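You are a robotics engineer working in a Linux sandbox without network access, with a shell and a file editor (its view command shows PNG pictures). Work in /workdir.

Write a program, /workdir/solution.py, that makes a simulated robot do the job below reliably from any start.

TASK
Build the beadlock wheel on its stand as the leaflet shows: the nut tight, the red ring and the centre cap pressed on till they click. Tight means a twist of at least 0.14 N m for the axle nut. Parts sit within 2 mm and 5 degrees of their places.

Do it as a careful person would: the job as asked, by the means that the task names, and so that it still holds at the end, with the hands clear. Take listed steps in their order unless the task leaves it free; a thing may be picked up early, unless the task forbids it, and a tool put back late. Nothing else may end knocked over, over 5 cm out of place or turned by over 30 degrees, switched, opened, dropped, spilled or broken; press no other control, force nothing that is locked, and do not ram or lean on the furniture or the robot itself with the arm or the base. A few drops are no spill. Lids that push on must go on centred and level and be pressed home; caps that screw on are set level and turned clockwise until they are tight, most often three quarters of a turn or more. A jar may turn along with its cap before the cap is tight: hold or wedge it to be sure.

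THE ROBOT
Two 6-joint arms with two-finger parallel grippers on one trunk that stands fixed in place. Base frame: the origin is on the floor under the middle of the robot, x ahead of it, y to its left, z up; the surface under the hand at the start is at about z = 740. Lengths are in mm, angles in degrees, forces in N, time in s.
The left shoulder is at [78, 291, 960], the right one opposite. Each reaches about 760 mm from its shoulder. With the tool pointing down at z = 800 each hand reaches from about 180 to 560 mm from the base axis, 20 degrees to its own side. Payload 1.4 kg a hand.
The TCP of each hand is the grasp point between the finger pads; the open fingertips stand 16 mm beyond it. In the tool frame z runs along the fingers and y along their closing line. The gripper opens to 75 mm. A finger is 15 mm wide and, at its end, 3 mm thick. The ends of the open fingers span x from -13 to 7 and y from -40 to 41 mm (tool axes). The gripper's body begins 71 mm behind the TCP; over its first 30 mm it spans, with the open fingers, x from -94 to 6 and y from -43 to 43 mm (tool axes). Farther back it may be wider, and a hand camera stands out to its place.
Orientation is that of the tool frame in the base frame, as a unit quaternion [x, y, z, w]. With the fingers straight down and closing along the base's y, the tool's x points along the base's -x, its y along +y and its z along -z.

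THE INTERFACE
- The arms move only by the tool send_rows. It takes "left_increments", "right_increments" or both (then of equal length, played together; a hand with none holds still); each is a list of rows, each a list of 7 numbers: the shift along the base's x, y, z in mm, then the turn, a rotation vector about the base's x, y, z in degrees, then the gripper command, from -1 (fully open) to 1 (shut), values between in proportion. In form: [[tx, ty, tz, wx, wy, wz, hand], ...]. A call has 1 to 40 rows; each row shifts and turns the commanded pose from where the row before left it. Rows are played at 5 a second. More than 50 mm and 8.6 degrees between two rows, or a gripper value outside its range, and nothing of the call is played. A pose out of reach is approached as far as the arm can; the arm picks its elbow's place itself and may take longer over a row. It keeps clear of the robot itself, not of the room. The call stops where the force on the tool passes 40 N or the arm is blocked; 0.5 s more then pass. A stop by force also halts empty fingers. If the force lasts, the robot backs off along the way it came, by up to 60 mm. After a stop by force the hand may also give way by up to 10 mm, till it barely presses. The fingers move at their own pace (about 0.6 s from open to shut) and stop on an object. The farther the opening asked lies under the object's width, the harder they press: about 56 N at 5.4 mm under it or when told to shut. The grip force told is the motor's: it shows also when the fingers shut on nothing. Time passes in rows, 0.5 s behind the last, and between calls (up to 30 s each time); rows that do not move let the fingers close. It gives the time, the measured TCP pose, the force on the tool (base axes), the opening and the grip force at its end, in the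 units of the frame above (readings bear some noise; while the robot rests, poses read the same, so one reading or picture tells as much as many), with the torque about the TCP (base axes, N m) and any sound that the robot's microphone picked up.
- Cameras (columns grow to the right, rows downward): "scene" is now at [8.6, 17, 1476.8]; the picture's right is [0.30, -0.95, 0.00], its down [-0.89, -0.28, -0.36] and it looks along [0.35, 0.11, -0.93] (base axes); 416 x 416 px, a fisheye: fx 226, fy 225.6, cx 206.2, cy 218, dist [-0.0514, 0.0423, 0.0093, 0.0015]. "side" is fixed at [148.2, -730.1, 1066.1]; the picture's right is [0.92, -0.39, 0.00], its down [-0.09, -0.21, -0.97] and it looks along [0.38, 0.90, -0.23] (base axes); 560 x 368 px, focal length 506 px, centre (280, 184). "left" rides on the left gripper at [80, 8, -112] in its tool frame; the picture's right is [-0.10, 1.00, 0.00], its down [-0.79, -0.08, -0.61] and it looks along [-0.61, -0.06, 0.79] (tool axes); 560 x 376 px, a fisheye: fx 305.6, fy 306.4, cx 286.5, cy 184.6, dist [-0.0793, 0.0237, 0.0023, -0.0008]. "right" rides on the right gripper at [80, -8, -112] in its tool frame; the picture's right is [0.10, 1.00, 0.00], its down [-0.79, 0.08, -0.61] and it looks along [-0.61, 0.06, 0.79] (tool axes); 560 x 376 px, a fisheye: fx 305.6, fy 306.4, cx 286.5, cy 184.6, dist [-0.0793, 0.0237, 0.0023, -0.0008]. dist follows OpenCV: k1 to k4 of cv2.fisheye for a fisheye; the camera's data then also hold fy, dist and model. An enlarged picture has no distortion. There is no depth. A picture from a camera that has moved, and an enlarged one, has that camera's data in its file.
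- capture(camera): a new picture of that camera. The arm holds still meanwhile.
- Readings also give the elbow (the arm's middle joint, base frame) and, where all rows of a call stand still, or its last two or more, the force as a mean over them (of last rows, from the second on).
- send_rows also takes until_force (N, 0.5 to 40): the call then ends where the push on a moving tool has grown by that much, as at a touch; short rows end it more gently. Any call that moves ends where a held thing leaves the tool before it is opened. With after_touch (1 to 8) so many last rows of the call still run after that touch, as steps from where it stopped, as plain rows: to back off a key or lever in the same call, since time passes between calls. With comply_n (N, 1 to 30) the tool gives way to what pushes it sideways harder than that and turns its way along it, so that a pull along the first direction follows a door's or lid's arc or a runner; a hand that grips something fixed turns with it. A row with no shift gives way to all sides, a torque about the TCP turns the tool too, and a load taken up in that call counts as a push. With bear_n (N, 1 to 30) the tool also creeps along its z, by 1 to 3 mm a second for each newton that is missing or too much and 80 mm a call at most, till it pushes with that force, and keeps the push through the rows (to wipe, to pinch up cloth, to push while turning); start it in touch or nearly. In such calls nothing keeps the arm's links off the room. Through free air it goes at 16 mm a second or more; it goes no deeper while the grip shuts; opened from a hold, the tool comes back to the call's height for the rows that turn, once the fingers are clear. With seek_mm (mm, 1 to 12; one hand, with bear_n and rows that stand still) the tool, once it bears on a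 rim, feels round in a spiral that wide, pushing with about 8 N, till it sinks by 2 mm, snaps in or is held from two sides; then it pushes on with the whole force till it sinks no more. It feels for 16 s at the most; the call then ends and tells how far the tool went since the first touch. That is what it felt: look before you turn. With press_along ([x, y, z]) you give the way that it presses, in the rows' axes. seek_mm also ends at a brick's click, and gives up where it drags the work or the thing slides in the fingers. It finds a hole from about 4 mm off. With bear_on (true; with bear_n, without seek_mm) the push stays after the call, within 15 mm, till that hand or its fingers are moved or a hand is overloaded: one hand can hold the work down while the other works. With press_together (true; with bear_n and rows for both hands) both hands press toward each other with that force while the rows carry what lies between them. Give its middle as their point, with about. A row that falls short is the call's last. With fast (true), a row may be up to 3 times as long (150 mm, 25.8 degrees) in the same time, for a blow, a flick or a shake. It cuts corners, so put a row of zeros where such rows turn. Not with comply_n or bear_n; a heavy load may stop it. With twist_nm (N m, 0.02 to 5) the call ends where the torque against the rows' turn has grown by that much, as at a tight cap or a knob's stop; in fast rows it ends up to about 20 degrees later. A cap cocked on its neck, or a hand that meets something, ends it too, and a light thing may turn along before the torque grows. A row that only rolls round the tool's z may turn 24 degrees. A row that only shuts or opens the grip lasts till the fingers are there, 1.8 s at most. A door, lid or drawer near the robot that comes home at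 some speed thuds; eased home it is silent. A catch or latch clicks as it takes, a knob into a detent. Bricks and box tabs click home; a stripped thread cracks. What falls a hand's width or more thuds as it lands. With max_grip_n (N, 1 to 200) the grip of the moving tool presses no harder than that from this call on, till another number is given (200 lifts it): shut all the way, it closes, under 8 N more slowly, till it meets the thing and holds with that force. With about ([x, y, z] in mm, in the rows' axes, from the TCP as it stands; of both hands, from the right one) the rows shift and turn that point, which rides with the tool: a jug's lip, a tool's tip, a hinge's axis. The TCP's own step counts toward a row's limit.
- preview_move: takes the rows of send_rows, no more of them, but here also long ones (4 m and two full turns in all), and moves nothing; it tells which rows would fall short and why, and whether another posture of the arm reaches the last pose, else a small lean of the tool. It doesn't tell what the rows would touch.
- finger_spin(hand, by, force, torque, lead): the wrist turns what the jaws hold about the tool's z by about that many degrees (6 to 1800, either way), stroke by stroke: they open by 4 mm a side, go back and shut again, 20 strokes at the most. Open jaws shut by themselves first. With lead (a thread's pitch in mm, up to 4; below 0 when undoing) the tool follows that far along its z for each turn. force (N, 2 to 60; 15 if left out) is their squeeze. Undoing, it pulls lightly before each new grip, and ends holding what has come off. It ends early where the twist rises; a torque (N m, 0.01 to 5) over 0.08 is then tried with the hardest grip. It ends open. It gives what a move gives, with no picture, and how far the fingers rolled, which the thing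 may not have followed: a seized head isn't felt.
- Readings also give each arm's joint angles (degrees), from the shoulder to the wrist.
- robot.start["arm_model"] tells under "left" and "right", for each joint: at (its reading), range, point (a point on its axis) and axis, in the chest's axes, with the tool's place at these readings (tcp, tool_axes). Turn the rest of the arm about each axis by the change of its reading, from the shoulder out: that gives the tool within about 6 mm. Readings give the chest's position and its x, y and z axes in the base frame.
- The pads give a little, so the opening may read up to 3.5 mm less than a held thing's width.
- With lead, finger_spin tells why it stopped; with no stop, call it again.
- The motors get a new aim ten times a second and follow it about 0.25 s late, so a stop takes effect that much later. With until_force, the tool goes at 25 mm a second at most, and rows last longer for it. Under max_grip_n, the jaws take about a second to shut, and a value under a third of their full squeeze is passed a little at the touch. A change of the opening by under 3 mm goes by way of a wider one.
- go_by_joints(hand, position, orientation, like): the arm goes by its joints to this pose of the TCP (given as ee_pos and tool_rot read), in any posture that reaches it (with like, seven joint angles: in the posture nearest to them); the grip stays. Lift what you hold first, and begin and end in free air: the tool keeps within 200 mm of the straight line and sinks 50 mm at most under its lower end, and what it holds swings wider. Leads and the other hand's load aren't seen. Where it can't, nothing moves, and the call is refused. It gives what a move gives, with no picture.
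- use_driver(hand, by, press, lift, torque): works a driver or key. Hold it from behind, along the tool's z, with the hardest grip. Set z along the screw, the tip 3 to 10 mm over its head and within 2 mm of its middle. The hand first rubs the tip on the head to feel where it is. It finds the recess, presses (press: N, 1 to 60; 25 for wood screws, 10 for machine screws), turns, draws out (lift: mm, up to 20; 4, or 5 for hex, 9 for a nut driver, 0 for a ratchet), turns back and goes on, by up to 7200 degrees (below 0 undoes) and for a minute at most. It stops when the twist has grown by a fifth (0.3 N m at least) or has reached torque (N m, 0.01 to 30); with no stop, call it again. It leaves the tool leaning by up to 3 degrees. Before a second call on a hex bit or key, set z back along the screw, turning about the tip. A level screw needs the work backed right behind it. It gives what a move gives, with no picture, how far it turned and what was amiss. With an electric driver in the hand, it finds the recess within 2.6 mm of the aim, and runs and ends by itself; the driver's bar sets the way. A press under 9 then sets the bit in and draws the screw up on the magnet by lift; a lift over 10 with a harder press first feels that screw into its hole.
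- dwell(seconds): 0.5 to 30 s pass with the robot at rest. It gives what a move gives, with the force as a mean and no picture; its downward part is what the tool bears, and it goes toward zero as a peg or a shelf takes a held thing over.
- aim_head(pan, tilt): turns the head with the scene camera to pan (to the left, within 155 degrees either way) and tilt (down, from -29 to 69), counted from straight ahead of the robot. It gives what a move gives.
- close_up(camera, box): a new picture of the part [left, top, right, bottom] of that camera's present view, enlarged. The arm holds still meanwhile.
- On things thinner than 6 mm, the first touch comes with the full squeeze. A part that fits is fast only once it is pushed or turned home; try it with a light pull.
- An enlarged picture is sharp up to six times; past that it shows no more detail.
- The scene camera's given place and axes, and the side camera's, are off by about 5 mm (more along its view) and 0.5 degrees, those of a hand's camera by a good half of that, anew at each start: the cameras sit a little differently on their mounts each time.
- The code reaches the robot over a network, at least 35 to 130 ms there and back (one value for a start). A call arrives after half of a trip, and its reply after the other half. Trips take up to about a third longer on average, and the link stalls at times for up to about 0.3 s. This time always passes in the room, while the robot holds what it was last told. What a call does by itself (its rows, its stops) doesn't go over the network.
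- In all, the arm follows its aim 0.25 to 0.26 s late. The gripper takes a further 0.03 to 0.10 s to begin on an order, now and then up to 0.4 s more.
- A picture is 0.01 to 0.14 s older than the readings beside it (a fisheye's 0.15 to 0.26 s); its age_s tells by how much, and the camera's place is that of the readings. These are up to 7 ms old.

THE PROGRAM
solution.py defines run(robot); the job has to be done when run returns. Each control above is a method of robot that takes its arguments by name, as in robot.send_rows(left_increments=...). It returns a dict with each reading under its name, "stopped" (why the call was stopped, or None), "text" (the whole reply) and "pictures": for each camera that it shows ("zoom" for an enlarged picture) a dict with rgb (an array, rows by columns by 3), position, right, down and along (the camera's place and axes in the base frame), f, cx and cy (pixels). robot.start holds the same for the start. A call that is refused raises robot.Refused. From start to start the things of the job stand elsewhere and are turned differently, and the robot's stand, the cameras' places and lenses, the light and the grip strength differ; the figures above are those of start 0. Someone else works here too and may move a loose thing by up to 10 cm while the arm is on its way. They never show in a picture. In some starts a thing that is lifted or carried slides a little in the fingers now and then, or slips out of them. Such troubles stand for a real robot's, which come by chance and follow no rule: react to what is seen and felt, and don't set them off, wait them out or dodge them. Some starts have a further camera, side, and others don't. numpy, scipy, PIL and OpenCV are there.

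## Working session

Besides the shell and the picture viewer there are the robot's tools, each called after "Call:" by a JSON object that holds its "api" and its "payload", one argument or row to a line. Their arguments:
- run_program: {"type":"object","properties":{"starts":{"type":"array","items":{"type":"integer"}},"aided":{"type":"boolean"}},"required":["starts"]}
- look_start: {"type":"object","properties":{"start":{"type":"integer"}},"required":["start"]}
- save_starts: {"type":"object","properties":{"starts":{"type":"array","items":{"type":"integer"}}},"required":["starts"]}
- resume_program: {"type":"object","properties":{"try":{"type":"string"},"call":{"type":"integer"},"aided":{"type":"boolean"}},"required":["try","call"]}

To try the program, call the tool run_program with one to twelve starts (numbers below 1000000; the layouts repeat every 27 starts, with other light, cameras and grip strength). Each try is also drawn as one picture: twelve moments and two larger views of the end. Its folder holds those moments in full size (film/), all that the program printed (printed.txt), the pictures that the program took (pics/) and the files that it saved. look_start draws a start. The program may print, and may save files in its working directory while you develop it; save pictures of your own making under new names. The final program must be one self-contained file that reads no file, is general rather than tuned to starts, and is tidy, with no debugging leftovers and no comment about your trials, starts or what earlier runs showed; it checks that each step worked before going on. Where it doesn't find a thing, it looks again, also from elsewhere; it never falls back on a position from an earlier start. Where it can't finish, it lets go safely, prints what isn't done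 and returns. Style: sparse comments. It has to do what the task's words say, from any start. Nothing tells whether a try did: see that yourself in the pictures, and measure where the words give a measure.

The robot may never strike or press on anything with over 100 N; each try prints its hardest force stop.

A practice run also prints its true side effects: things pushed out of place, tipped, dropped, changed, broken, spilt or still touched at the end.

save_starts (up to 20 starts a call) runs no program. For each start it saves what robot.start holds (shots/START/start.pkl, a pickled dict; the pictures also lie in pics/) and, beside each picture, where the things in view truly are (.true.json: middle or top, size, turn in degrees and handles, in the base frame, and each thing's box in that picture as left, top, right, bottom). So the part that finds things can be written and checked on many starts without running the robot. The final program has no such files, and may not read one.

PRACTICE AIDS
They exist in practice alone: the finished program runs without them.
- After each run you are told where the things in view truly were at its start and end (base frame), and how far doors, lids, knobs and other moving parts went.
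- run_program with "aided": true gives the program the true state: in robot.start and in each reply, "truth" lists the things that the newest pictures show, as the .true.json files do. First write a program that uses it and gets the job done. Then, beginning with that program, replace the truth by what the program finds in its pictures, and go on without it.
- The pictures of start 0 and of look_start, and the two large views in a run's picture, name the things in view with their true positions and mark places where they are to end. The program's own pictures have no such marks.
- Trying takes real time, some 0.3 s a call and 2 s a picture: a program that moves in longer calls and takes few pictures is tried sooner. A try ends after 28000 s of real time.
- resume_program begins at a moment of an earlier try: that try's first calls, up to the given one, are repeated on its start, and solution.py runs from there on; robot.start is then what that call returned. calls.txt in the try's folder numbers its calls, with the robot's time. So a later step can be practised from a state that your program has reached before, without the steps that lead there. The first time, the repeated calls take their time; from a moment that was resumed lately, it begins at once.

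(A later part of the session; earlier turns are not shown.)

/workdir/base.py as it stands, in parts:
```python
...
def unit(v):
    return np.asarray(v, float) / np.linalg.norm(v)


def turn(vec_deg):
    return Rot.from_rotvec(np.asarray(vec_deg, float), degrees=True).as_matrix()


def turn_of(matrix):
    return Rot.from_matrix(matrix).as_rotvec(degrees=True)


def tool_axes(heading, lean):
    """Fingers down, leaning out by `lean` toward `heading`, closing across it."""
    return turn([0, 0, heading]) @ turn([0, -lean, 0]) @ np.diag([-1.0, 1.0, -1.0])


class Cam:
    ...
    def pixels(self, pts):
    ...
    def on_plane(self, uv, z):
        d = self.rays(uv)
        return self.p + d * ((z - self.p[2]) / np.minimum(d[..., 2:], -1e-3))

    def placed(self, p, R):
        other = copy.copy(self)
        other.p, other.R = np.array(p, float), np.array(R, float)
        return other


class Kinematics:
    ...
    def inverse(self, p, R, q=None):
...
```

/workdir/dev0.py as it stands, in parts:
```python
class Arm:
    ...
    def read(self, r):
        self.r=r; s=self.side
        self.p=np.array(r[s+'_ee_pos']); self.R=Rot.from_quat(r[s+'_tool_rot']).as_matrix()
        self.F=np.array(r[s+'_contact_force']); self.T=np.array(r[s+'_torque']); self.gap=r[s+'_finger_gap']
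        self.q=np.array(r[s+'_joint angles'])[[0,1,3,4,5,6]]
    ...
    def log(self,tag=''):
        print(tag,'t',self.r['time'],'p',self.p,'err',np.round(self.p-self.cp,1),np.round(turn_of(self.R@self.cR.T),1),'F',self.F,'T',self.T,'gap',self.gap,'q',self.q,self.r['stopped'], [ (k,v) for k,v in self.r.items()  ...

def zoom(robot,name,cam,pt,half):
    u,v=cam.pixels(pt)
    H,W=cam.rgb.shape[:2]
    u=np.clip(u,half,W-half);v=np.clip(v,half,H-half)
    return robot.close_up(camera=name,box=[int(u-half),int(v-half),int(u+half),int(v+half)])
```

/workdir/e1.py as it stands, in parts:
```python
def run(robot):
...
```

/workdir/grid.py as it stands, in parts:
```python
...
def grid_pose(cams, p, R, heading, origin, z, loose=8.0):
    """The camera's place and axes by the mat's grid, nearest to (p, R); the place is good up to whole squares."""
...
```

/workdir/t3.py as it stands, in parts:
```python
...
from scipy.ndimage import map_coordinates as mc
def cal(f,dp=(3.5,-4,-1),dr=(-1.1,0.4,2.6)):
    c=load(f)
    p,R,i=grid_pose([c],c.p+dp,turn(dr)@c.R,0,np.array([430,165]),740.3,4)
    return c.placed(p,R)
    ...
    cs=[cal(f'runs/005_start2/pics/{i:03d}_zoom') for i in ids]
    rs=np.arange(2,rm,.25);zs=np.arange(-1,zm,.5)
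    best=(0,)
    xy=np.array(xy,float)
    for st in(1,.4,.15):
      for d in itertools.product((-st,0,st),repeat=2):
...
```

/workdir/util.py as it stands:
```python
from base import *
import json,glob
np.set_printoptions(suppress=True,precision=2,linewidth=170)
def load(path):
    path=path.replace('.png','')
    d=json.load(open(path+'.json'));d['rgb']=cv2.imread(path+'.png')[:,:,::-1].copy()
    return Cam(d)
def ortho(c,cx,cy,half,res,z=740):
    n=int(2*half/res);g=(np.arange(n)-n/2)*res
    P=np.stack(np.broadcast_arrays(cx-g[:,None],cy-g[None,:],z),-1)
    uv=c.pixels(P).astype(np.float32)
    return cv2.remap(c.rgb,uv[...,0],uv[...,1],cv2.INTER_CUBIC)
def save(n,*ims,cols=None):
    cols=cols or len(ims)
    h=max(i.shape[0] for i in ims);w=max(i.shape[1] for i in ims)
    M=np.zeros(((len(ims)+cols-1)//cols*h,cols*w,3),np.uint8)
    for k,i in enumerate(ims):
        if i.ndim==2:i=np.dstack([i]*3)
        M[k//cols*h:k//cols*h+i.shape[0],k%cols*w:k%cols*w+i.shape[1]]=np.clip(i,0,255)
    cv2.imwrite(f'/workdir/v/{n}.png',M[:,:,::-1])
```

View /workdir/v/a.png

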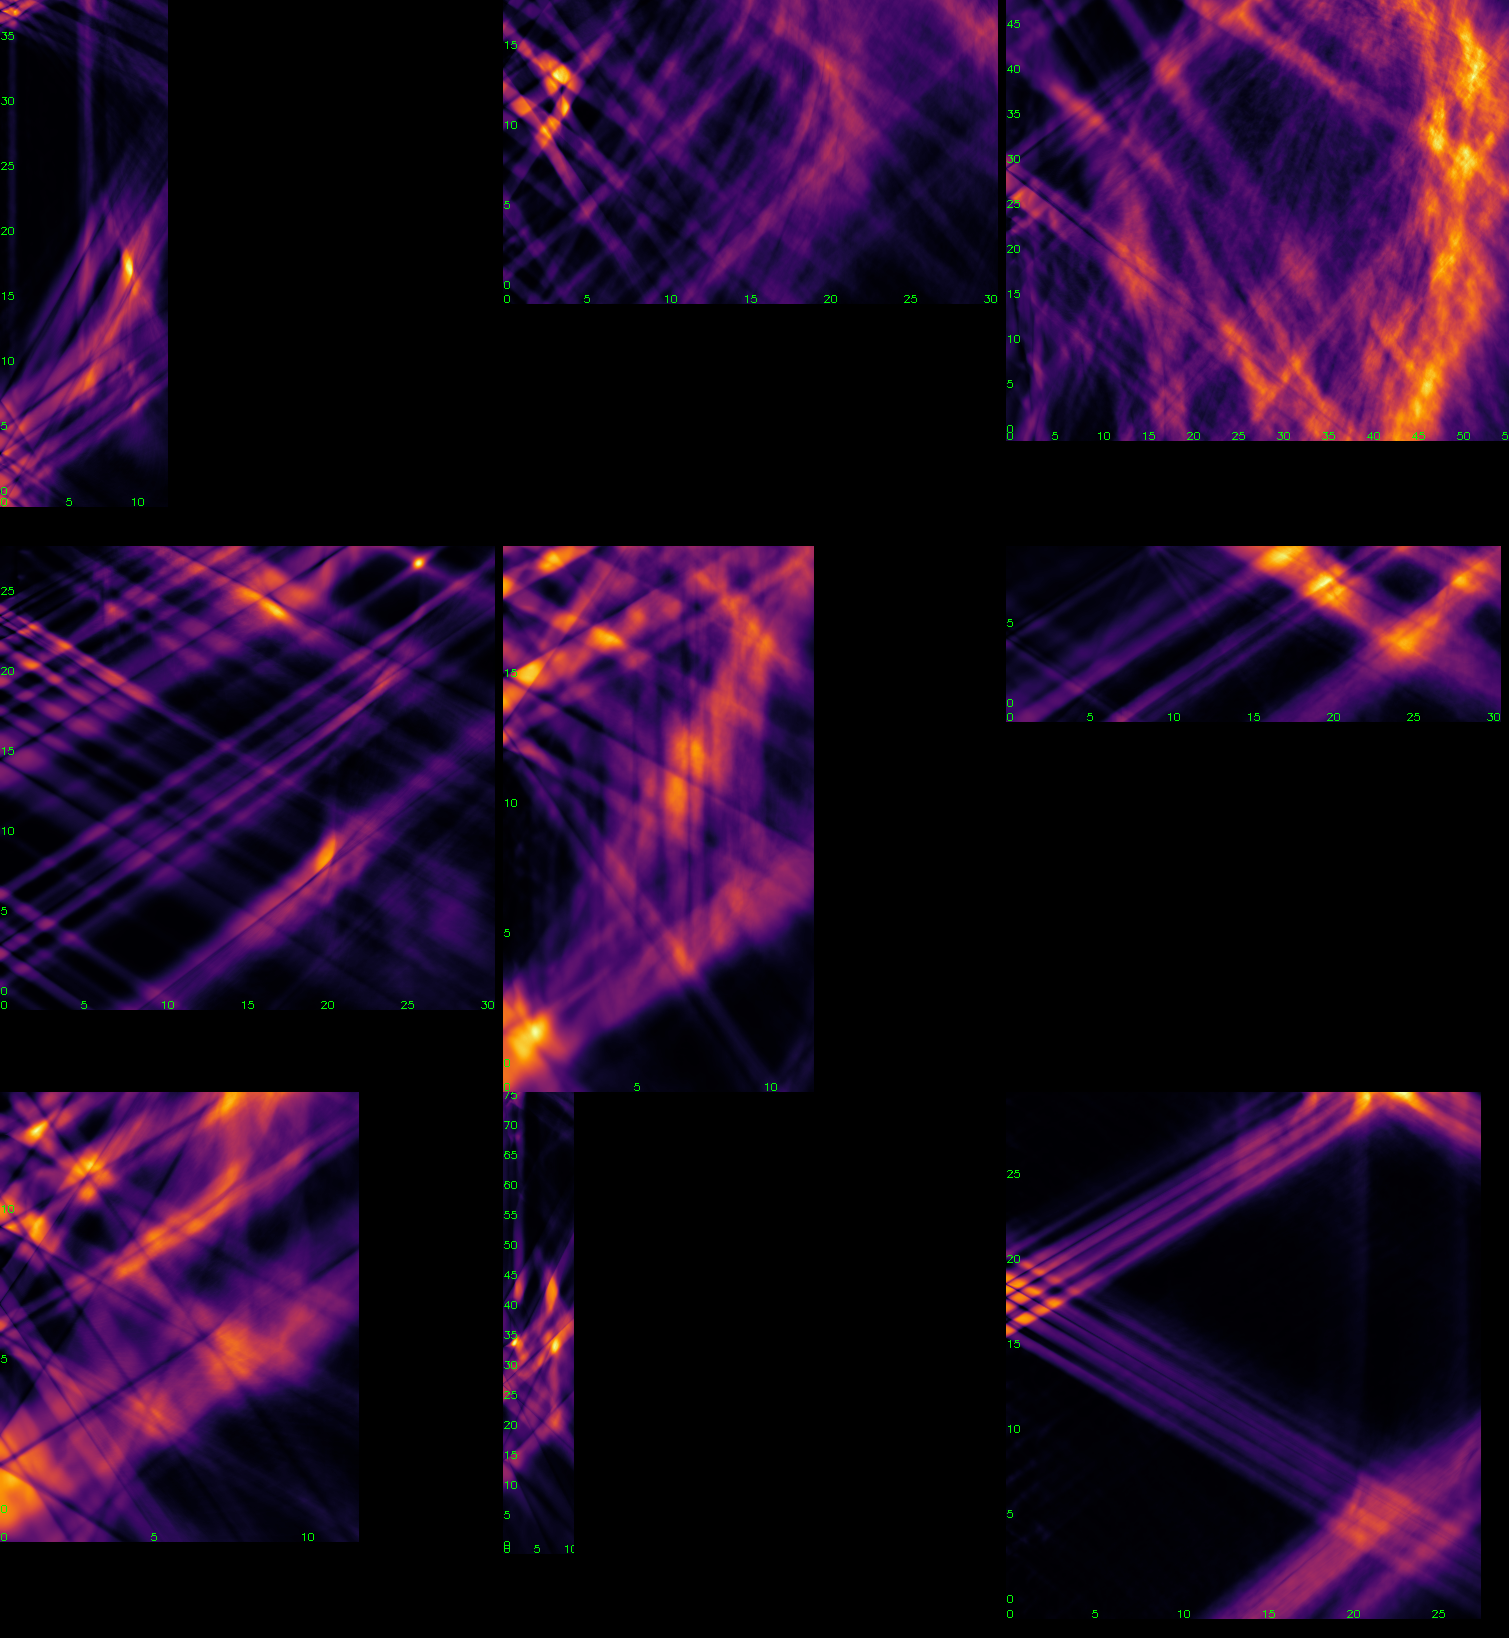

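```bash
cd /workdir; sed -i 's/dp=(3.5,-4,-1)/dp=(-6.5,-4,-1)/; s/np.array(\[430,165\])/np.array([440,165])/; s/for st in(1,.4,.15):/for st in(.5,.2):/; s/rs=np.arange(2,rm,.25);zs=np.arange(-1,zm,.5)/rs=np.arange(rm*.3,rm,.3);zs=np.arange(zm*.4,zm,.5)/' t3.py; time python3 t3.py
```

```text
hub [350.  167.3]
    [(9.0, 3.4, 0.34), (7.8, 3.1, 0.33), (2.9, 37.8, 0.29), (7.8, 37.2, 0.29), (7.5, -1.0, 0.29), (7.2, 37.1, 0.29), (10.1, 36.2, 0.28), (7.1, 1.1, 0.27), (8.8, 37.9, 0.26), (3.8, 35.9, 0.26), (2.4, -1.0, 0.26), (8.9, -0.6, 0.26), (4.3, 2.9, 0.25), (10.6, 37.4, 0.24)]
back [319.3 328.3]
    [(25.7, 4.0, 0.41), (24.0, 14.1, 0.4), (24.8, 3.1, 0.39), (25.5, 12.8, 0.39), (27.1, 11.4, 0.38), (30.9, 5.7, 0.38), (29.4, 6.1, 0.38), (26.4, 1.1, 0.36), (29.1, 9.1, 0.36), (29.4, 8.5, 0.36), (20.7, 11.8, 0.36), (28.6, 7.2, 0.36), (20.6, 9.9, 0.36), (28.8, 10.1, 0.35)]
tyre [471.3 310.3]
    [(54.3, 7.1, 0.39), (55.1, 5.6, 0.38), (49.9, 27.0, 0.37), (28.8, 40.3, 0.37), (55.4, 32.1, 0.37), (55.9, 33.6, 0.37), (46.2, 41.4, 0.37), (55.6, 30.8, 0.37), (55.9, 36.3, 0.36), (45.4, 43.4, 0.36), (54.1, 30.7, 0.35), (53.1, 2.8, 0.35), (51.4, -1.0, 0.35), (51.7, 1.3, 0.34)]
front [466.3  31.3]
    [(14.2, 23.6, 0.56), (12.4, 22.5, 0.52), (18.5, 21.3, 0.51), (0.6, 26.9, 0.47), (5.3, 26.4, 0.46), (17.6, 20.3, 0.46), (0.1, 19.0, 0.45), (3.6, 21.2, 0.45), (14.0, 21.6, 0.44), (1.0, 18.1, 0.44), (1.1, 26.1, 0.44), (16.9, 19.5, 0.43), (2.2, 17.8, 0.43), (23.1, 25.4, 0.43)]
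nut [364.3  71.3]
    [(3.4, 12.7, 0.39), (8.2, 0.9, 0.38), (8.8, 16.3, 0.35), (5.4, 18.9, 0.35), (7.3, 13.0, 0.35), (6.3, 0.1, 0.34), (10.0, 15.7, 0.32), (1.7, 15.2, 0.31), (0.0, 12.2, 0.31), (8.7, 14.5, 0.31), (3.2, 18.3, 0.31), (6.9, 17.8, 0.3), (0.8, 19.9, 0.3), (0.0, 17.7, 0.28)]
ring [582.3 101.3]
    [(17.2, 5.1, 0.65), (18.3, 5.6, 0.6), (25.2, 0.2, 0.59), (26.4, -0.1, 0.59), (25.7, 8.0, 0.57), (25.1, 9.1, 0.56), (24.9, 8.0, 0.55), (25.4, 6.5, 0.53), (21.1, 4.0, 0.52), (13.3, 7.4, 0.45), (20.1, 8.7, 0.44), (19.8, 7.4, 0.42), (10.7, 8.8, 0.42), (30.9, 3.1, 0.42)]
cap [311.3  67.3]
    [(0.4, 5.6, 0.41), (5.2, -0.8, 0.39), (6.8, 1.4, 0.39), (11.4, 11.5, 0.39), (6.5, 0.1, 0.36), (9.5, 12.7, 0.32), (0.0, 1.7, 0.31), (5.1, 5.6, 0.3), (6.3, 10.7, 0.29), (5.5, 9.0, 0.29), (1.8, -1.0, 0.28), (1.0, -1.0, 0.28), (3.8, 3.9, 0.27), (2.3, 3.8, 0.26)]
stand [464.3 164.3]
    [(7.8, 12.2, 0.5), (9.0, 13.8, 0.45), (5.8, 28.8, 0.43), (4.3, 25.7, 0.36), (0.7, 21.7, 0.36), (2.0, 20.7, 0.36), (6.0, 31.2, 0.35), (1.7, 18.8, 0.33), (3.8, 7.7, 0.3), (11.8, 16.7, 0.29), (11.8, 27.5, 0.29), (0.2, 20.0, 0.26), (0.2, 4.5, 0.26), (2.5, 8.8, 0.25)]
brass [ 380.3 -103.7]
    [(23.1, 26.5, 0.81), (20.1, 27.0, 0.56), (0.6, 14.8, 0.54), (1.9, 14.4, 0.53), (3.1, 13.8, 0.51), (23.5, 0.1, 0.47), (23.4, 0.9, 0.46), (24.5, 1.0, 0.45), (26.2, 26.5, 0.43), (19.4, 29.2, 0.43), (0.1, 12.1, 0.42), (1.4, 12.8, 0.41), (26.0, 2.2, 0.37)]
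real	2m36.836s
user	2m9.619s
sys	0m34.094s
```

View /workdir/v/a.png

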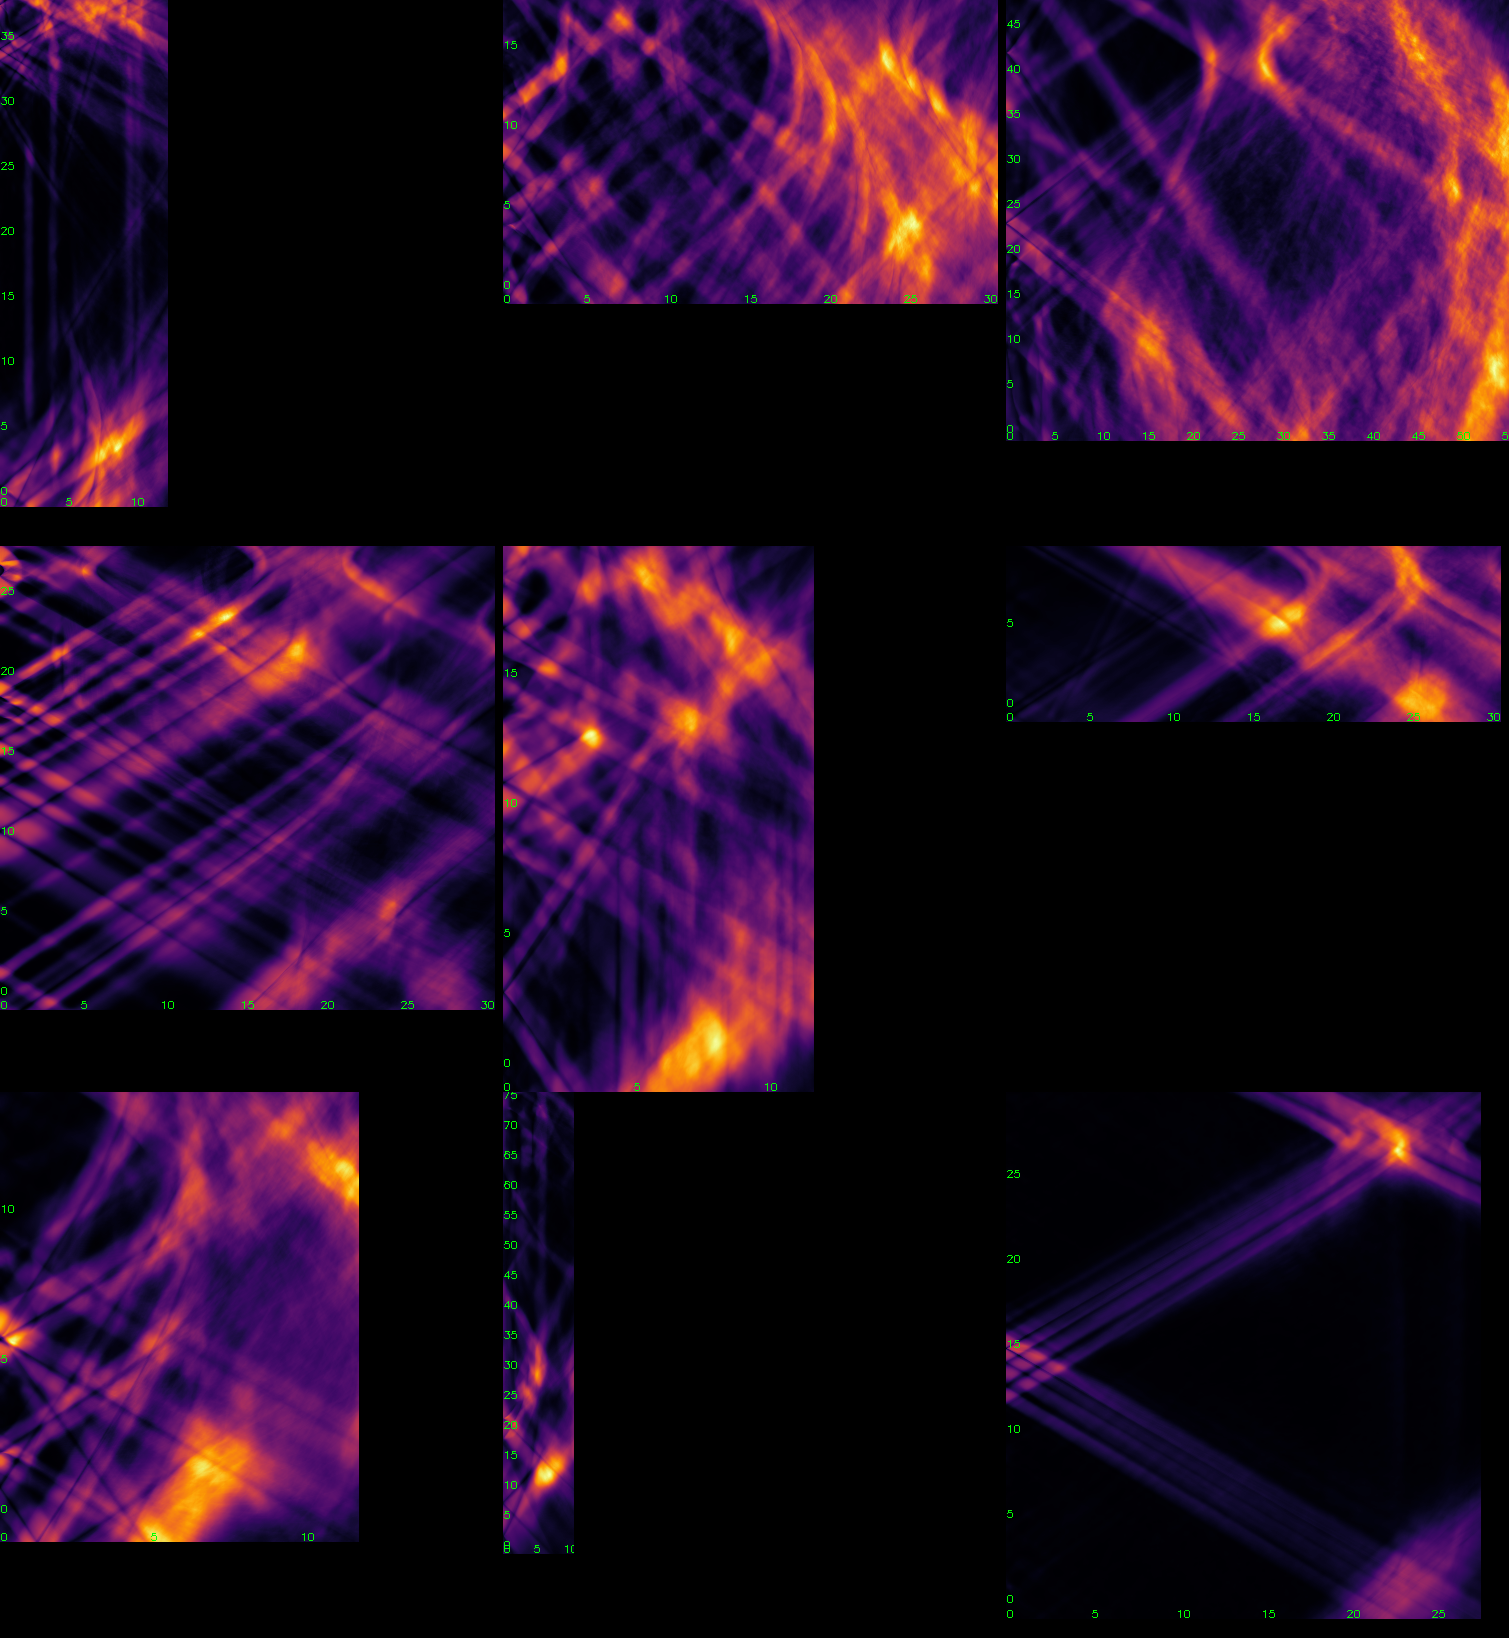

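```bash
cd /workdir; cat > model.py <<'E'


class Pose:
    def __init__(self, p, R=None):
        self.p = np.array(p, float)
        self.R = np.eye(3) if R is None else np.array(R, float)

    def __matmul__(self, other):
        return Pose(self.p + self.R @ other.p, self.R @ other.R)

    def inv(self):
        return Pose(-self.R.T @ self.p, self.R.T)

    def at(self, pts):
        return np.asarray(pts, float) @ self.R.T + self.p

    def local(self, pts):
        return (np.asarray(pts, float) - self.p) @ self.R

    def shifted(self, d):
        return Pose(self.p + d, self.R)

    def turned(self, vec_deg, about):
        S = turn(vec_deg)
        return Pose(about + S @ (self.p - about), S @ self.R)

    @property
    def tilt(self):
        return np.degrees(np.arccos(np.clip(self.R[2, 2], -1, 1)))

    @property
    def yaw(self):
        return np.degrees(np.arctan2(self.R[1, 0] - self.R[0, 1], self.R[0, 0] + self.R[1, 1]))


def circle(r, z, centre=(0, 0), gap=1.2):
    a = np.linspace(0, 2 * np.pi, int(np.clip(2 * np.pi * r / gap, 20, 110)), endpoint=False)
    return np.c_[centre[0] + r * np.cos(a), centre[1] + r * np.sin(a), np.full(len(a), z), -np.sin(a), np.cos(a), 0 * a]


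def segment(a, b, gap=1.0):
    a, b = np.array(a, float), np.array(b, float)
    n = max(2, int(np.linalg.norm(b - a) / gap))
    t = (np.arange(n) + 0.5) / n
    return np.c_[a + np.outer(t, b - a), np.tile(unit(b - a), (n, 1))]


def hex_corners(flats, z):
    a = np.radians(np.arange(6) * 60)
    return np.c_[flats / np.sqrt(3) * np.cos(a), flats / np.sqrt(3) * np.sin(a), np.full(6, z)]


def hexagon(flats, z, gap=0.6):
    c = hex_corners(flats, z)
    return np.vstack([segment(c[i - 1], c[i], gap) for i in range(6)])


def six_holes(pitch_r, r, z, phase):
    return np.vstack([circle(r, z, pitch_r * np.array([np.cos(a), np.sin(a)])) for a in np.radians(np.arange(6) * 60 + phase)])


class Shape:
    """A turned part: its section (r, z), the circles and walls that show as edges, and edges that turn with it."""

    def __init__(self, section, rings, walls=(), marks=None, hex_above=None):
        self.section = np.array(section, float)
        self.radius, self.height = self.section.max(0)
        self.rings, self.walls, self.hex_above = rings, walls, hex_above
        self.marks = np.zeros((0, 6)) if marks is None else marks
        self.solid = np.zeros((int(self.height * 5) + 8, int(self.radius * 5) + 8), np.uint8)
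        cv2.fillPoly(self.solid, [np.round((self.section + [0, 0.6]) * 5 * 16).astype(np.int32)], 1, shift=4)
        self.solid = cv2.erode(self.solid, np.ones((3, 3), np.uint8)).astype(bool)

    def inside(self, pts):
        r, z = np.hypot(pts[..., 0], pts[..., 1]), pts[..., 2]
        if self.hex_above is not None:
            x, y = np.abs(pts[..., 0]), np.abs(pts[..., 1])
            r = np.where((z > self.hex_above) & (r > 5), np.maximum(y, 0.866 * x + 0.5 * y), r)
        i = np.clip(z * 5 + 3.5, 0, self.solid.shape[0] - 1).astype(int)
        return self.solid[i, np.minimum(r * 5 + 0.5, self.solid.shape[1] - 1).astype(int)]

    def hides(self, pose, pts, eye):
        a, e = pose.local(pts), pose.local(eye)
        d = e - a
        d /= np.linalg.norm(d, axis=1, keepdims=True)
        mid = np.array([0, 0, self.height / 2]) - a
        along = (mid * d).sum(1)
        span = self.radius ** 2 + self.height ** 2 / 4 - (mid * mid).sum(1) + along ** 2
        near = np.nonzero(span > 0)[0]
        half = np.sqrt(span[near])
        lo, hi = np.maximum(along[near] - half, 0.4), np.maximum(along[near] + half, 0.4)
        t = lo[:, None] + (hi - lo)[:, None] * np.linspace(0, 1, 70) ** 1.5
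        out = np.zeros(len(a), bool)
        out[near] = self.inside(a[near, None] + t[..., None] * d[near, None]).any(1)
        return out

    def edges(self, pose, eye, marks=True):
        out = [circle(r, z) for r, z in self.rings]
        e = pose.local(eye)
        for (r0, z0), (r1, z1) in self.walls:
            reach = r0 + (r1 - r0) / (z1 - z0) * (e[2] - z0)
            if abs(reach) < np.hypot(e[0], e[1]):
                for side in (-1, 1):
                    a = np.arctan2(e[1], e[0]) + side * np.arccos(reach / np.hypot(e[0], e[1]))
                    out.append(segment([r0 * np.cos(a), r0 * np.sin(a), z0], [r1 * np.cos(a), r1 * np.sin(a), z1], 0.8))
        out = np.vstack(out + [self.marks] * marks)
        return pose.at(out[:, :3]), out[:, 3:] @ pose.R.T


class Picture(Cam):
    """A picture with its colour gradients."""

    def __init__(self, pic):
        super().__init__(pic)
        g = cv2.GaussianBlur(np.log(self.rgb.astype(np.float32) + 12), (0, 0), 0.9)
        self.gx, self.gy = cv2.Sobel(g, -1, 1, 0, scale=1 / 8), cv2.Sobel(g, -1, 0, 1, scale=1 / 8)
        self.covers = []

    def sample(self, image, uv):
        uv = uv.astype(np.float32)
        return cv2.remap(image, uv[..., 0], uv[..., 1], cv2.INTER_LINEAR, borderMode=cv2.BORDER_REPLICATE)

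    def visible(self, shape, pose, others=(), marks=True, margin=3):
        pts, dirs = shape.edges(pose, self.p, marks)
        uv = self.pixels(pts)
        ok = ((uv > margin) & (uv < np.array(self.rgb.shape[1::-1]) - 1 - margin)).all(1) & ((pts - self.p) @ self.R[:, 2] > 5)
        for body, where in [(shape, pose), *others, *self.covers]:
            ok[ok] = ~body.hides(where, pts[ok], self.p)
        t = self.pixels(pts[ok] + 0.05 * dirs[ok]) - uv[ok]
        t /= np.linalg.norm(t, axis=1, keepdims=True) + 1e-12
        return pts[ok], uv[ok], np.c_[-t[:, 1], t[:, 0]]

    def crossings(self, uv, normal, span):
        """The four best edges met along each normal: their offsets in pixels and their clearness."""
        s = np.arange(-span, span + 0.1, 0.5)
        at = uv[:, None] + s[:, None] * normal[:, None]
        gx, gy = self.sample(self.gx, at), self.sample(self.gy, at)
        nx, ny = normal[:, 0, None, None], normal[:, 1, None, None]
        m = np.linalg.norm(gx * nx + gy * ny, axis=2)
        aside = np.linalg.norm(gy * nx - gx * ny, axis=2)
        a, b, c = m[:, :-2], m[:, 1:-1], m[:, 2:]
        clear = np.maximum(b - 2 * aside[:, 1:-1], 0) * ((b > a) & (b >= c))
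        clear = clear ** 2 / (clear ** 2 + 0.03 ** 2) * (0.7 + 0.3 * np.tanh(b / 0.15))
        offset = s[1:-1] + 0.25 * (a - c) / np.minimum(a - 2 * b + c, -1e-6) * (clear > 0)
        top = np.argsort(-clear * (1 - 0.5 * np.abs(s[1:-1]) / span), axis=1)[:, :4]
        return np.take_along_axis(offset, top, 1), np.take_along_axis(clear, top, 1)

    def edge_maps(self):
        """Twelve maps at half size, one for each way that an edge may run."""
        if not hasattr(self, "maps"):
            xx, yy, xy = ((a * b).sum(2) for a, b in ((self.gx, self.gx), (self.gy, self.gy), (self.gx, self.gy)))
            xx, yy, xy = (cv2.GaussianBlur(v, (0, 0), 0.8) for v in (xx, yy, xy))
            power = np.hypot(xx - yy, 2 * xy)
            ang = 0.5 * np.arctan2(2 * xy, xx - yy)
            clear = power / (power + 0.03 ** 2) * (0.7 + 0.3 * np.tanh(np.sqrt(power) / 0.15))
            self.maps = []
            for k in range(12):
                m = (clear * np.exp(6 * (np.cos(2 * (ang - k * np.pi / 12)) - 1))).astype(np.float32)
                m = cv2.resize(cv2.GaussianBlur(m, (0, 0), 1.0), None, fx=0.5, fy=0.5, interpolation=cv2.INTER_AREA)
                self.maps.append(m - 0.7 * cv2.blur(m, (21, 21)))
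        return self.maps

    def slides(self, uv, normal, reach, count=3):
        """The shifts in pixels, at most `reach`, that lay an outline best on the picture's edges."""
        n = int(min(reach / 2, 140)) + 1
        maps = [np.pad(m, n) for m in self.edge_maps()]
        total = np.zeros((2 * n + 1, 2 * n + 1), np.float32)
        ways = np.round(np.arctan2(normal[:, 1], normal[:, 0]) / np.pi * 12).astype(int) % 12
        for (u, v), k in zip(np.round((uv - 0.5) / 2).astype(int), ways):
            total += maps[k][v:v + 2 * n + 1, u:u + 2 * n + 1]
        g = np.arange(-n, n + 1)
        total[np.hypot(*np.meshgrid(g, g)) > n] = -1e9
        v, u = np.nonzero((total == cv2.dilate(total, np.ones((5, 5), np.uint8))) & (total > -1e8))
        order = np.argsort(-total[v, u])[:count]
        return [2.0 * np.array([u[i] - n, v[i] - n]) for i in order]


def refine(pic, shape, pose, doubt, others=(), marks=True, prior=None, frame=np.eye(3), widths=((3, 2.2, 1.6), (1.4, 1.0, 0.8, 0.8))):
    """Fits a pose to the edges; `doubt` is the freedom in mm and degrees about `frame`. Gives the pose and a score."""
    prior = prior or pose
    middle = [0, 0, shape.height / 2]
    scale = np.maximum(np.array(doubt, float), 1e-4)
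    axes = np.kron(np.eye(2), frame) * scale
    score = 0.0
    for stage in widths:
        pts, uv, normal = pic.visible(shape, pose, others, marks)
        if len(pts) < 20:
            return pose, 0.0
        offset, clear = pic.crossings(uv, normal, 3 * stage[0])
        centre = pose.at(middle)
        move = np.stack([((pic.pixels(pts + 0.05 * e) - uv) * normal).sum(1) / 0.05 for e in np.eye(3)], 1)
        J = np.c_[move, np.radians(np.cross(pts - centre, move))] @ axes
        away = np.linalg.solve(axes, np.r_[centre - prior.at(middle), turn_of(pose.R @ prior.R.T)])
        x = np.zeros(6)
        for width in np.repeat(stage, 3):
            res = offset - (J @ x)[:, None]
            like = clear * np.exp(-0.5 * (res / width) ** 2)
            w = like / (like.sum(1, keepdims=True) + 0.25) / (width ** 2 * 6)
            x += np.linalg.solve((J.T * w.sum(1)) @ J + np.eye(6), J.T @ (w * res).sum(1) - away - x)
        step = axes @ x
        pose = pose.turned(step[3:], centre).shifted(step[:3])
        score = (clear * np.exp(-0.5 * (offset - (J @ x)[:, None]) ** 2)).max(1).mean()
    return pose, float(score)


def best_yaw(pic, shape, pose, others=(), angles=np.arange(0, 60, 3)):
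    """Turns a part about its axis till its hexagon and holes lie on edges."""
    only = copy.copy(shape)
    only.rings, only.walls = [], []
    best = (-1, pose)
    for a in angles:
        trial = pose @ Pose([0, 0, 0], turn([0, 0, a]))
        _, uv, normal = pic.visible(only, trial, others)
        if len(uv) > 10:
            offset, clear = pic.crossings(uv, normal, 5)
            best = max(best, ((clear * np.exp(-0.5 * (offset / 1.5) ** 2)).max(1).mean(), trial), key=lambda b: b[0])
    return best[1]


def find_upright(pic, shape, pose, reach, others=(), count=3):
    """Looks for an upright part within `reach` mm of a pose, at that pose's height."""
    best = (pose, 0.0)
    for first in (True, False):
        middle = pose.at([0, 0, shape.height / 2])
        px = pic.f[0] / np.linalg.norm(middle - pic.p)
        _, uv, normal = pic.visible(shape, pose, others, marks=False)
        if len(uv) < 20:
            return best
        for shift in pic.slides(uv, normal, reach * px, count):
            trial = pose.shifted(pic.on_plane(pic.pixels(middle) + shift, middle[2]) - middle)
            trial, score = refine(pic, shape, trial, [5, 5, 0, 0, 0, 0], others, marks=False)
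            if len(shape.marks):
                trial = best_yaw(pic, shape, trial, others)
                trial, score = refine(pic, shape, trial, [5, 5, 0, 0, 0, 10], others)
            best = max(best, (trial, score), key=lambda b: b[1])
        if np.linalg.norm(best[0].p - pose.p) < 4:
            break
        pose, reach, count = best[0], 5, 2
    return best
E
cat > parts.py <<'E'


HUB = Shape([(3.3, 0), (11, 0), (11, 3), (7, 3), (7, 35.5), (3.3, 35.5)],
            [(11, 0), (11, 3), (3.6, 35.5)], [((11, 0), (11, 3))],
            np.vstack([hexagon(14, 35.5), hexagon(14, 3.1)] + [segment(c, c + [0, 0, 32]) for c in hex_corners(14, 3)]), 3)
BACK = Shape([(7.5, 0), (28, 0), (28, 2.5), (25.5, 2.5), (25.5, 9), (22.3, 9), (22.3, 14), (21, 15), (7.5, 15)],
             [(28, 0), (28, 2.5), (25.5, 9), (22.3, 14), (21, 15)], [], np.vstack([hexagon(15, 15), six_holes(14.5, 3.7, 15, 0)]))
TYRE = Shape([(26, 2), (40, 0), (50, 5), (53, 22), (50, 39), (40, 44), (26, 42)], [(26, 42), (26, 2)])
BRASS = Shape([(23, 0), (25.5, 0), (25.5, 26), (23, 26)], [(25.5, 0), (25.5, 26), (23, 26)], [((25.5, 0), (25.5, 26))])
FRONT = Shape([(7.5, 0), (22.3, 0), (22.3, 10), (25.5, 10), (25.5, 16), (28, 16), (28, 19), (21.5, 19), (21.5, 25), (18.5, 25), (18.5, 17), (7.5, 17)],
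              [(22.3, 0), (25.5, 10), (28, 16), (28, 19), (21.5, 25), (18.5, 25), (18.5, 17)], [((22.3, 0), (22.3, 10))], np.vstack([hexagon(15, 17), six_holes(14.5, 3.7, 17, 0)]))
NUT = Shape([(3, 0), (10, 0), (10, 12), (6, 12), (6, 17), (3, 17)], [(9.7, 0), (9.7, 12), (6, 16.3), (3.3, 17)], [((9.8, 0), (9.8, 12)), ((6, 12), (6, 16.3))])
RING = Shape([(21.5, 0), (29, 0), (29, 6), (21.5, 6)], [(29, 0), (29, 6), (21.5, 6), (21.5, 0)], [((29, 0), (29, 6))])
CAP = Shape([(0, 0), (9.5, 0), (9.5, 9), (7.5, 11), (0, 11)], [(9.5, 0), (9.5, 9), (7.5, 11)], [((9.5, 0), (9.5, 9))])
AXLE = Shape([(0, 10), (9, 10), (9, 23), (3, 23), (3, 72), (2, 73), (0, 73)], [(9, 10), (9, 23)], [((9, 10), (9, 23)), ((3, 23), (3, 72))])
E
cat >> util.py <<'E'
def loadp(path):
    path=path.replace('.png','')
    d=json.load(open(path+'.json'));d['rgb']=cv2.imread(path+'.png')[:,:,::-1].copy()
    return Picture(d)
for _f in ('grid.py','model.py','parts.py'): exec(open('/workdir/'+_f).read())
def overlay(pic,items,size=560,gamma=0.6,half=None,others=(),centre=None):
    uv=np.vstack([pic.visible(s,p,others)[1] for s,p in items])
    c=(uv.max(0)+uv.min(0))/2 if centre is None else centre;h=half or (uv.max(0)-uv.min(0)).max()/2+12
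    k=size/(2*h);M=np.array([[k,0,size/2-k*c[0]],[0,k,size/2-k*c[1]]])
    im=cv2.warpAffine(pic.rgb,M,(size,size),flags=cv2.INTER_CUBIC)
    im=(255*(im/255.)**gamma).astype(np.uint8)
    for q in uv@M[:,:2].T+M[:,2]: cv2.circle(im,(int(q[0]*16),int(q[1]*16)),12,(0,255,0),-1,cv2.LINE_AA,4)
    return im
E
cat > t4.py <<'E'
from util import *
import time
def cal(f,dp=(-6.5,-4,-1),dr=(-1.1,0.4,2.6)):
    c=loadp(f)
    p,R,i=grid_pose([c],c.p+dp,turn(dr)@c.R,0,np.array([440,165]),740.3,4)
    return c.placed(p,R)
P={'HUB':([350,168],[7,13]),'BACK':([320,329],[25,19]),'TYRE':([472,311],[30,36]),'FRONT':([467,32],[42]),'NUT':([365,72],[48,54]),'RING':([583,102],[60]),'CAP':([312,68],[66,72]),'AXLE':([465,165],[78,84]),'BRASS':([381,-103],[90])}
if __name__=='__main__':
  out=[]
  for n,(xy,ids) in P.items():
    for i in ids:
        c=cal(f'runs/005_start2/pics/{i:03d}_zoom');S=globals()[n]
        t=time.time()
        pose,sc=find_upright(c,S,Pose([*xy,740]),15)
        print(n,pose.p[:2]-xy,round(pose.yaw,1),round(sc,2),round(time.time()-t,2))
        if i==ids[0]:out.append(overlay(c,[(S,pose)],500))
  save('a',*out,cols=3)
E
python3 t4.py
```

```text
HUB [ 0.15 -4.64] 25.3 0.56 1.01
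HUB [ 0.14 -4.64] 25.1 0.58 1.04
BACK [ 0.05 -3.71] 42.9 0.32 0.66
BACK [-0.09 -3.88] 43.3 0.32 0.65
TYRE [-2.02 -3.93] -0.0 0.54 0.17
TYRE [-0.86 -3.99] 0.0 0.47 0.18
FRONT [ 2.29 -6.21] 49.6 0.28 0.91
NUT [-0.05 -4.25] -0.0 0.36 0.2
NUT [-0.2  -4.39] 0.0 0.46 0.2
RING [ 2.51 -4.53] -0.0 0.43 0.25
CAP [ 0.14 -5.38] -0.0 0.61 0.17
CAP [-0.06 -5.21] 0.0 0.56 0.19
AXLE [ 2.9  -5.75] -0.0 0.72 0.22
AXLE [ 1.67 -5.24] 0.0 0.65 0.22
BRASS [ 0.44 -5.24] -0.0 0.41 0.25
```

View /workdir/v/a.png

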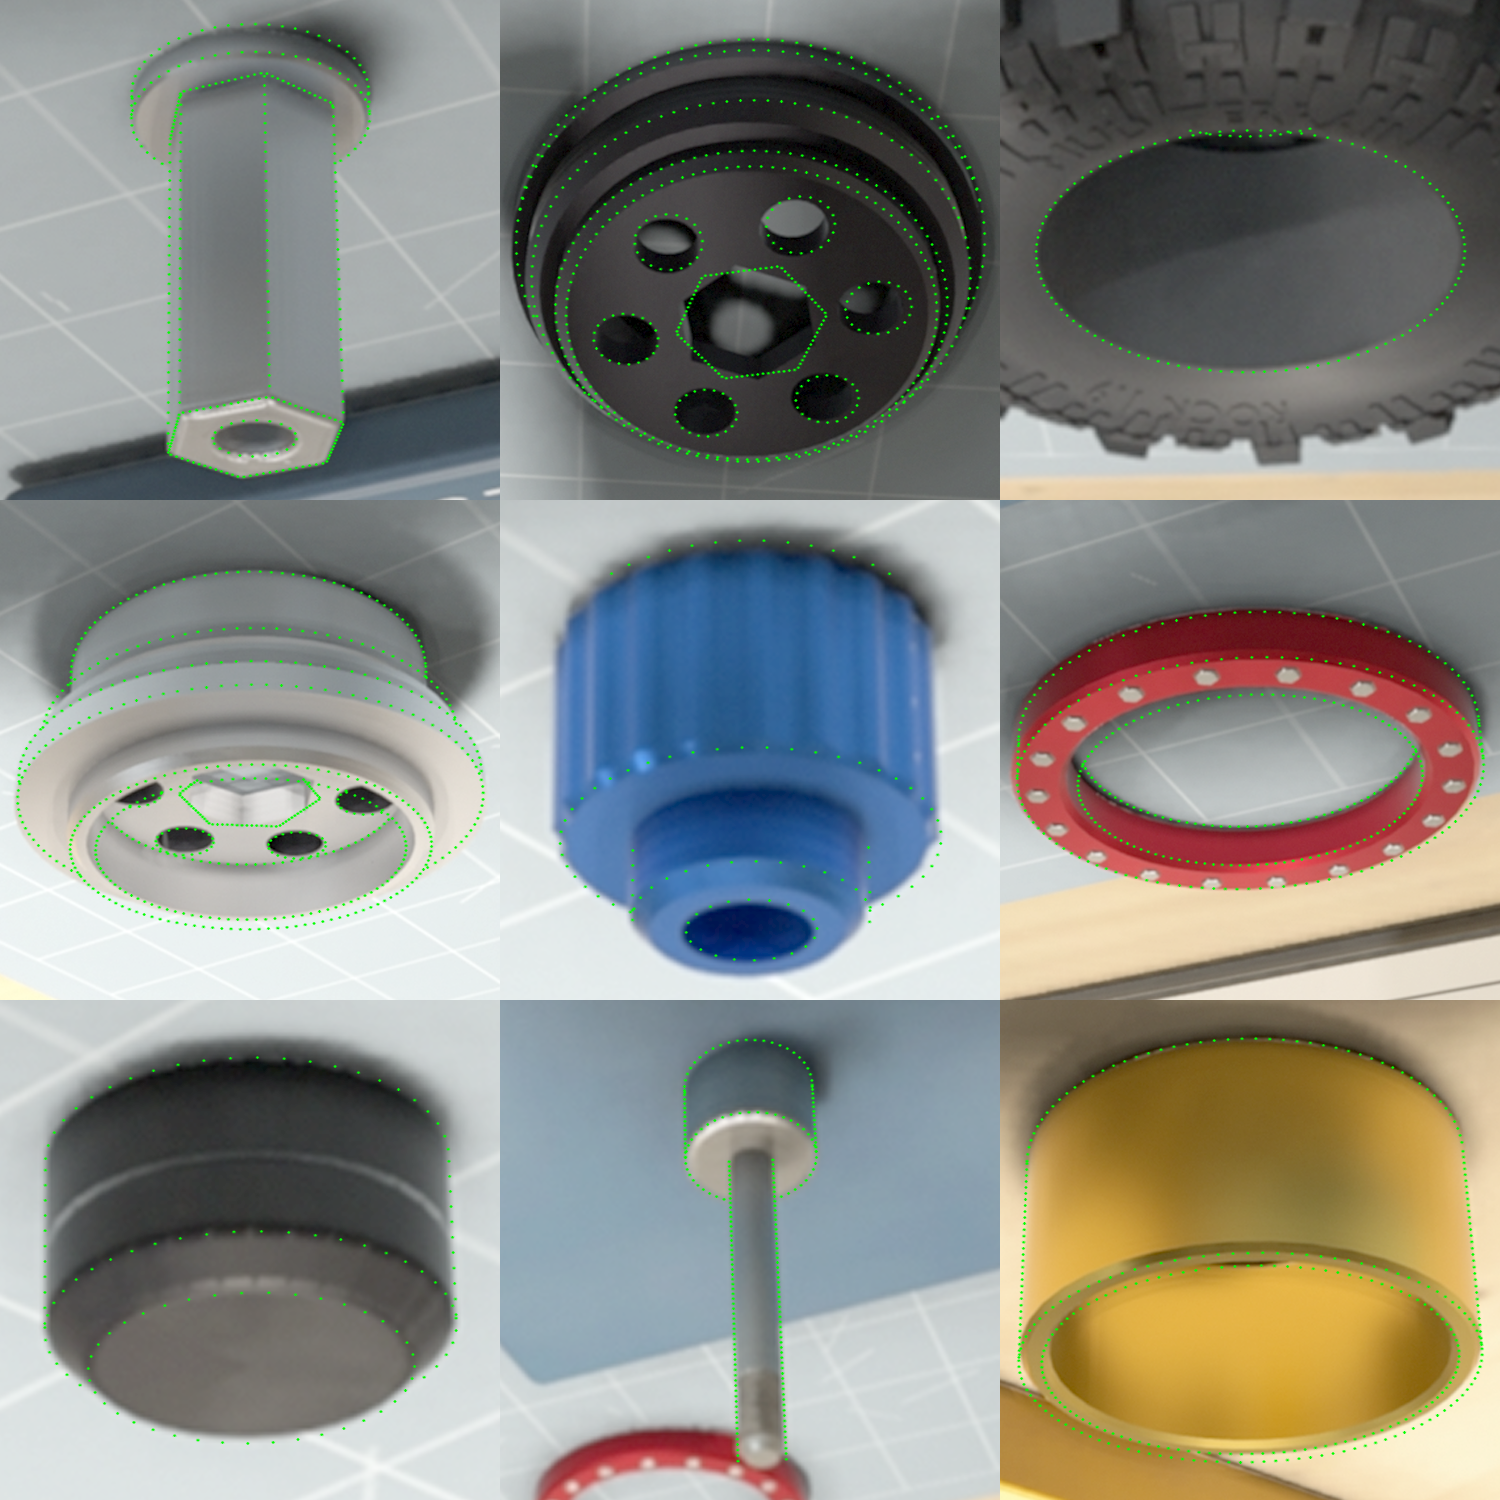

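```bash
cd /workdir; cat > e2.py <<'E'

def run(robot):
    import json
    st=robot.start
    L=Arm(robot,'left');Rr=Arm(robot,'right')
    K=Kinematics(st['arm_model']['left'],st['chest position'])
    c0=Cam(st['pictures']['left']); M=Pose(L.p,L.R).inv()@Pose(c0.p,c0.R)
    Rr.move([260,-330,980])
    P={'HUB':[350,168,758],'BACK':[320,329,748],'TYRE':[472,311,762],'FRONT':[467,32,753],'NUT':[365,72,748],'RING':[583,102,743],'CAP':[312,68,745],'AXLE':[465,165,775],'BRASS':[381,-103,753]}
    log=[]
    for n,p in P.items():
        p=np.array(p,float)
        head=np.degrees(np.arctan2(p[1]-300,p[0]-60))
        for dh,lean in ((-75,0),(-35,15),(0,0),(0,-22),(35,15),(75,0)):
            R=tool_axes(head+dh,lean)
            for dist in np.arange(190,300,10):
                T=Pose(p-R@M.R[:,2]*dist,R@M.R)@M.inv()
                if T.p[2]>(845 if n in('AXLE','RING','TYRE') else 835):break
            q=K.inverse(T.p,R,L.q)
            if q is None or q[2]<35 or q[2]>150 or T.p[1]>400: continue
            L.move([L.cp[0],L.cp[1],max(L.cp[2],860)],hold=0);L.move([T.p[0],T.p[1],max(860,T.p[2])],R,hold=0);L.move(T.p,hold=4)
            cp=Pose(L.p,L.R)@M;c=c0.placed(cp.p,cp.R)
            r=zoom(robot,'left',c,p,{'TYRE':105,'AXLE':125,'HUB':55,'NUT':50,'CAP':50}.get(n,65))
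            log.append((n,L.q.tolist(),L.p.tolist(),L.R.tolist(),L.cp.tolist(),L.cR.tolist()))
    json.dump(log,open('log.json','w'))
    L.move([L.cp[0],L.cp[1],900])
    L.move([330,130,900],tool_axes(-70,45))
    for h,g in((20,-1),(20,1),(110,-1),(110,0.4)):
        Rr.grip=g
        Rr.move([400,-90,900],tool_axes(h,0),hold=5);Rr.log()
        L.read(Rr.r)
        cp=Pose(L.p,L.R)@M;c=c0.placed(cp.p,cp.R)
        zoom(robot,'left',c,Rr.p+[0,0,40],120)
        zoom(robot,'side',Cam(st['pictures']['side']),Rr.p+[0,0,70],80)
        zoom(robot,'right',Cam(st['pictures']['right']),st['right_ee_pos'],130)
E
cat base.py grid.py model.py dev0.py e2.py > solution.py
```

```text
(no output)
```

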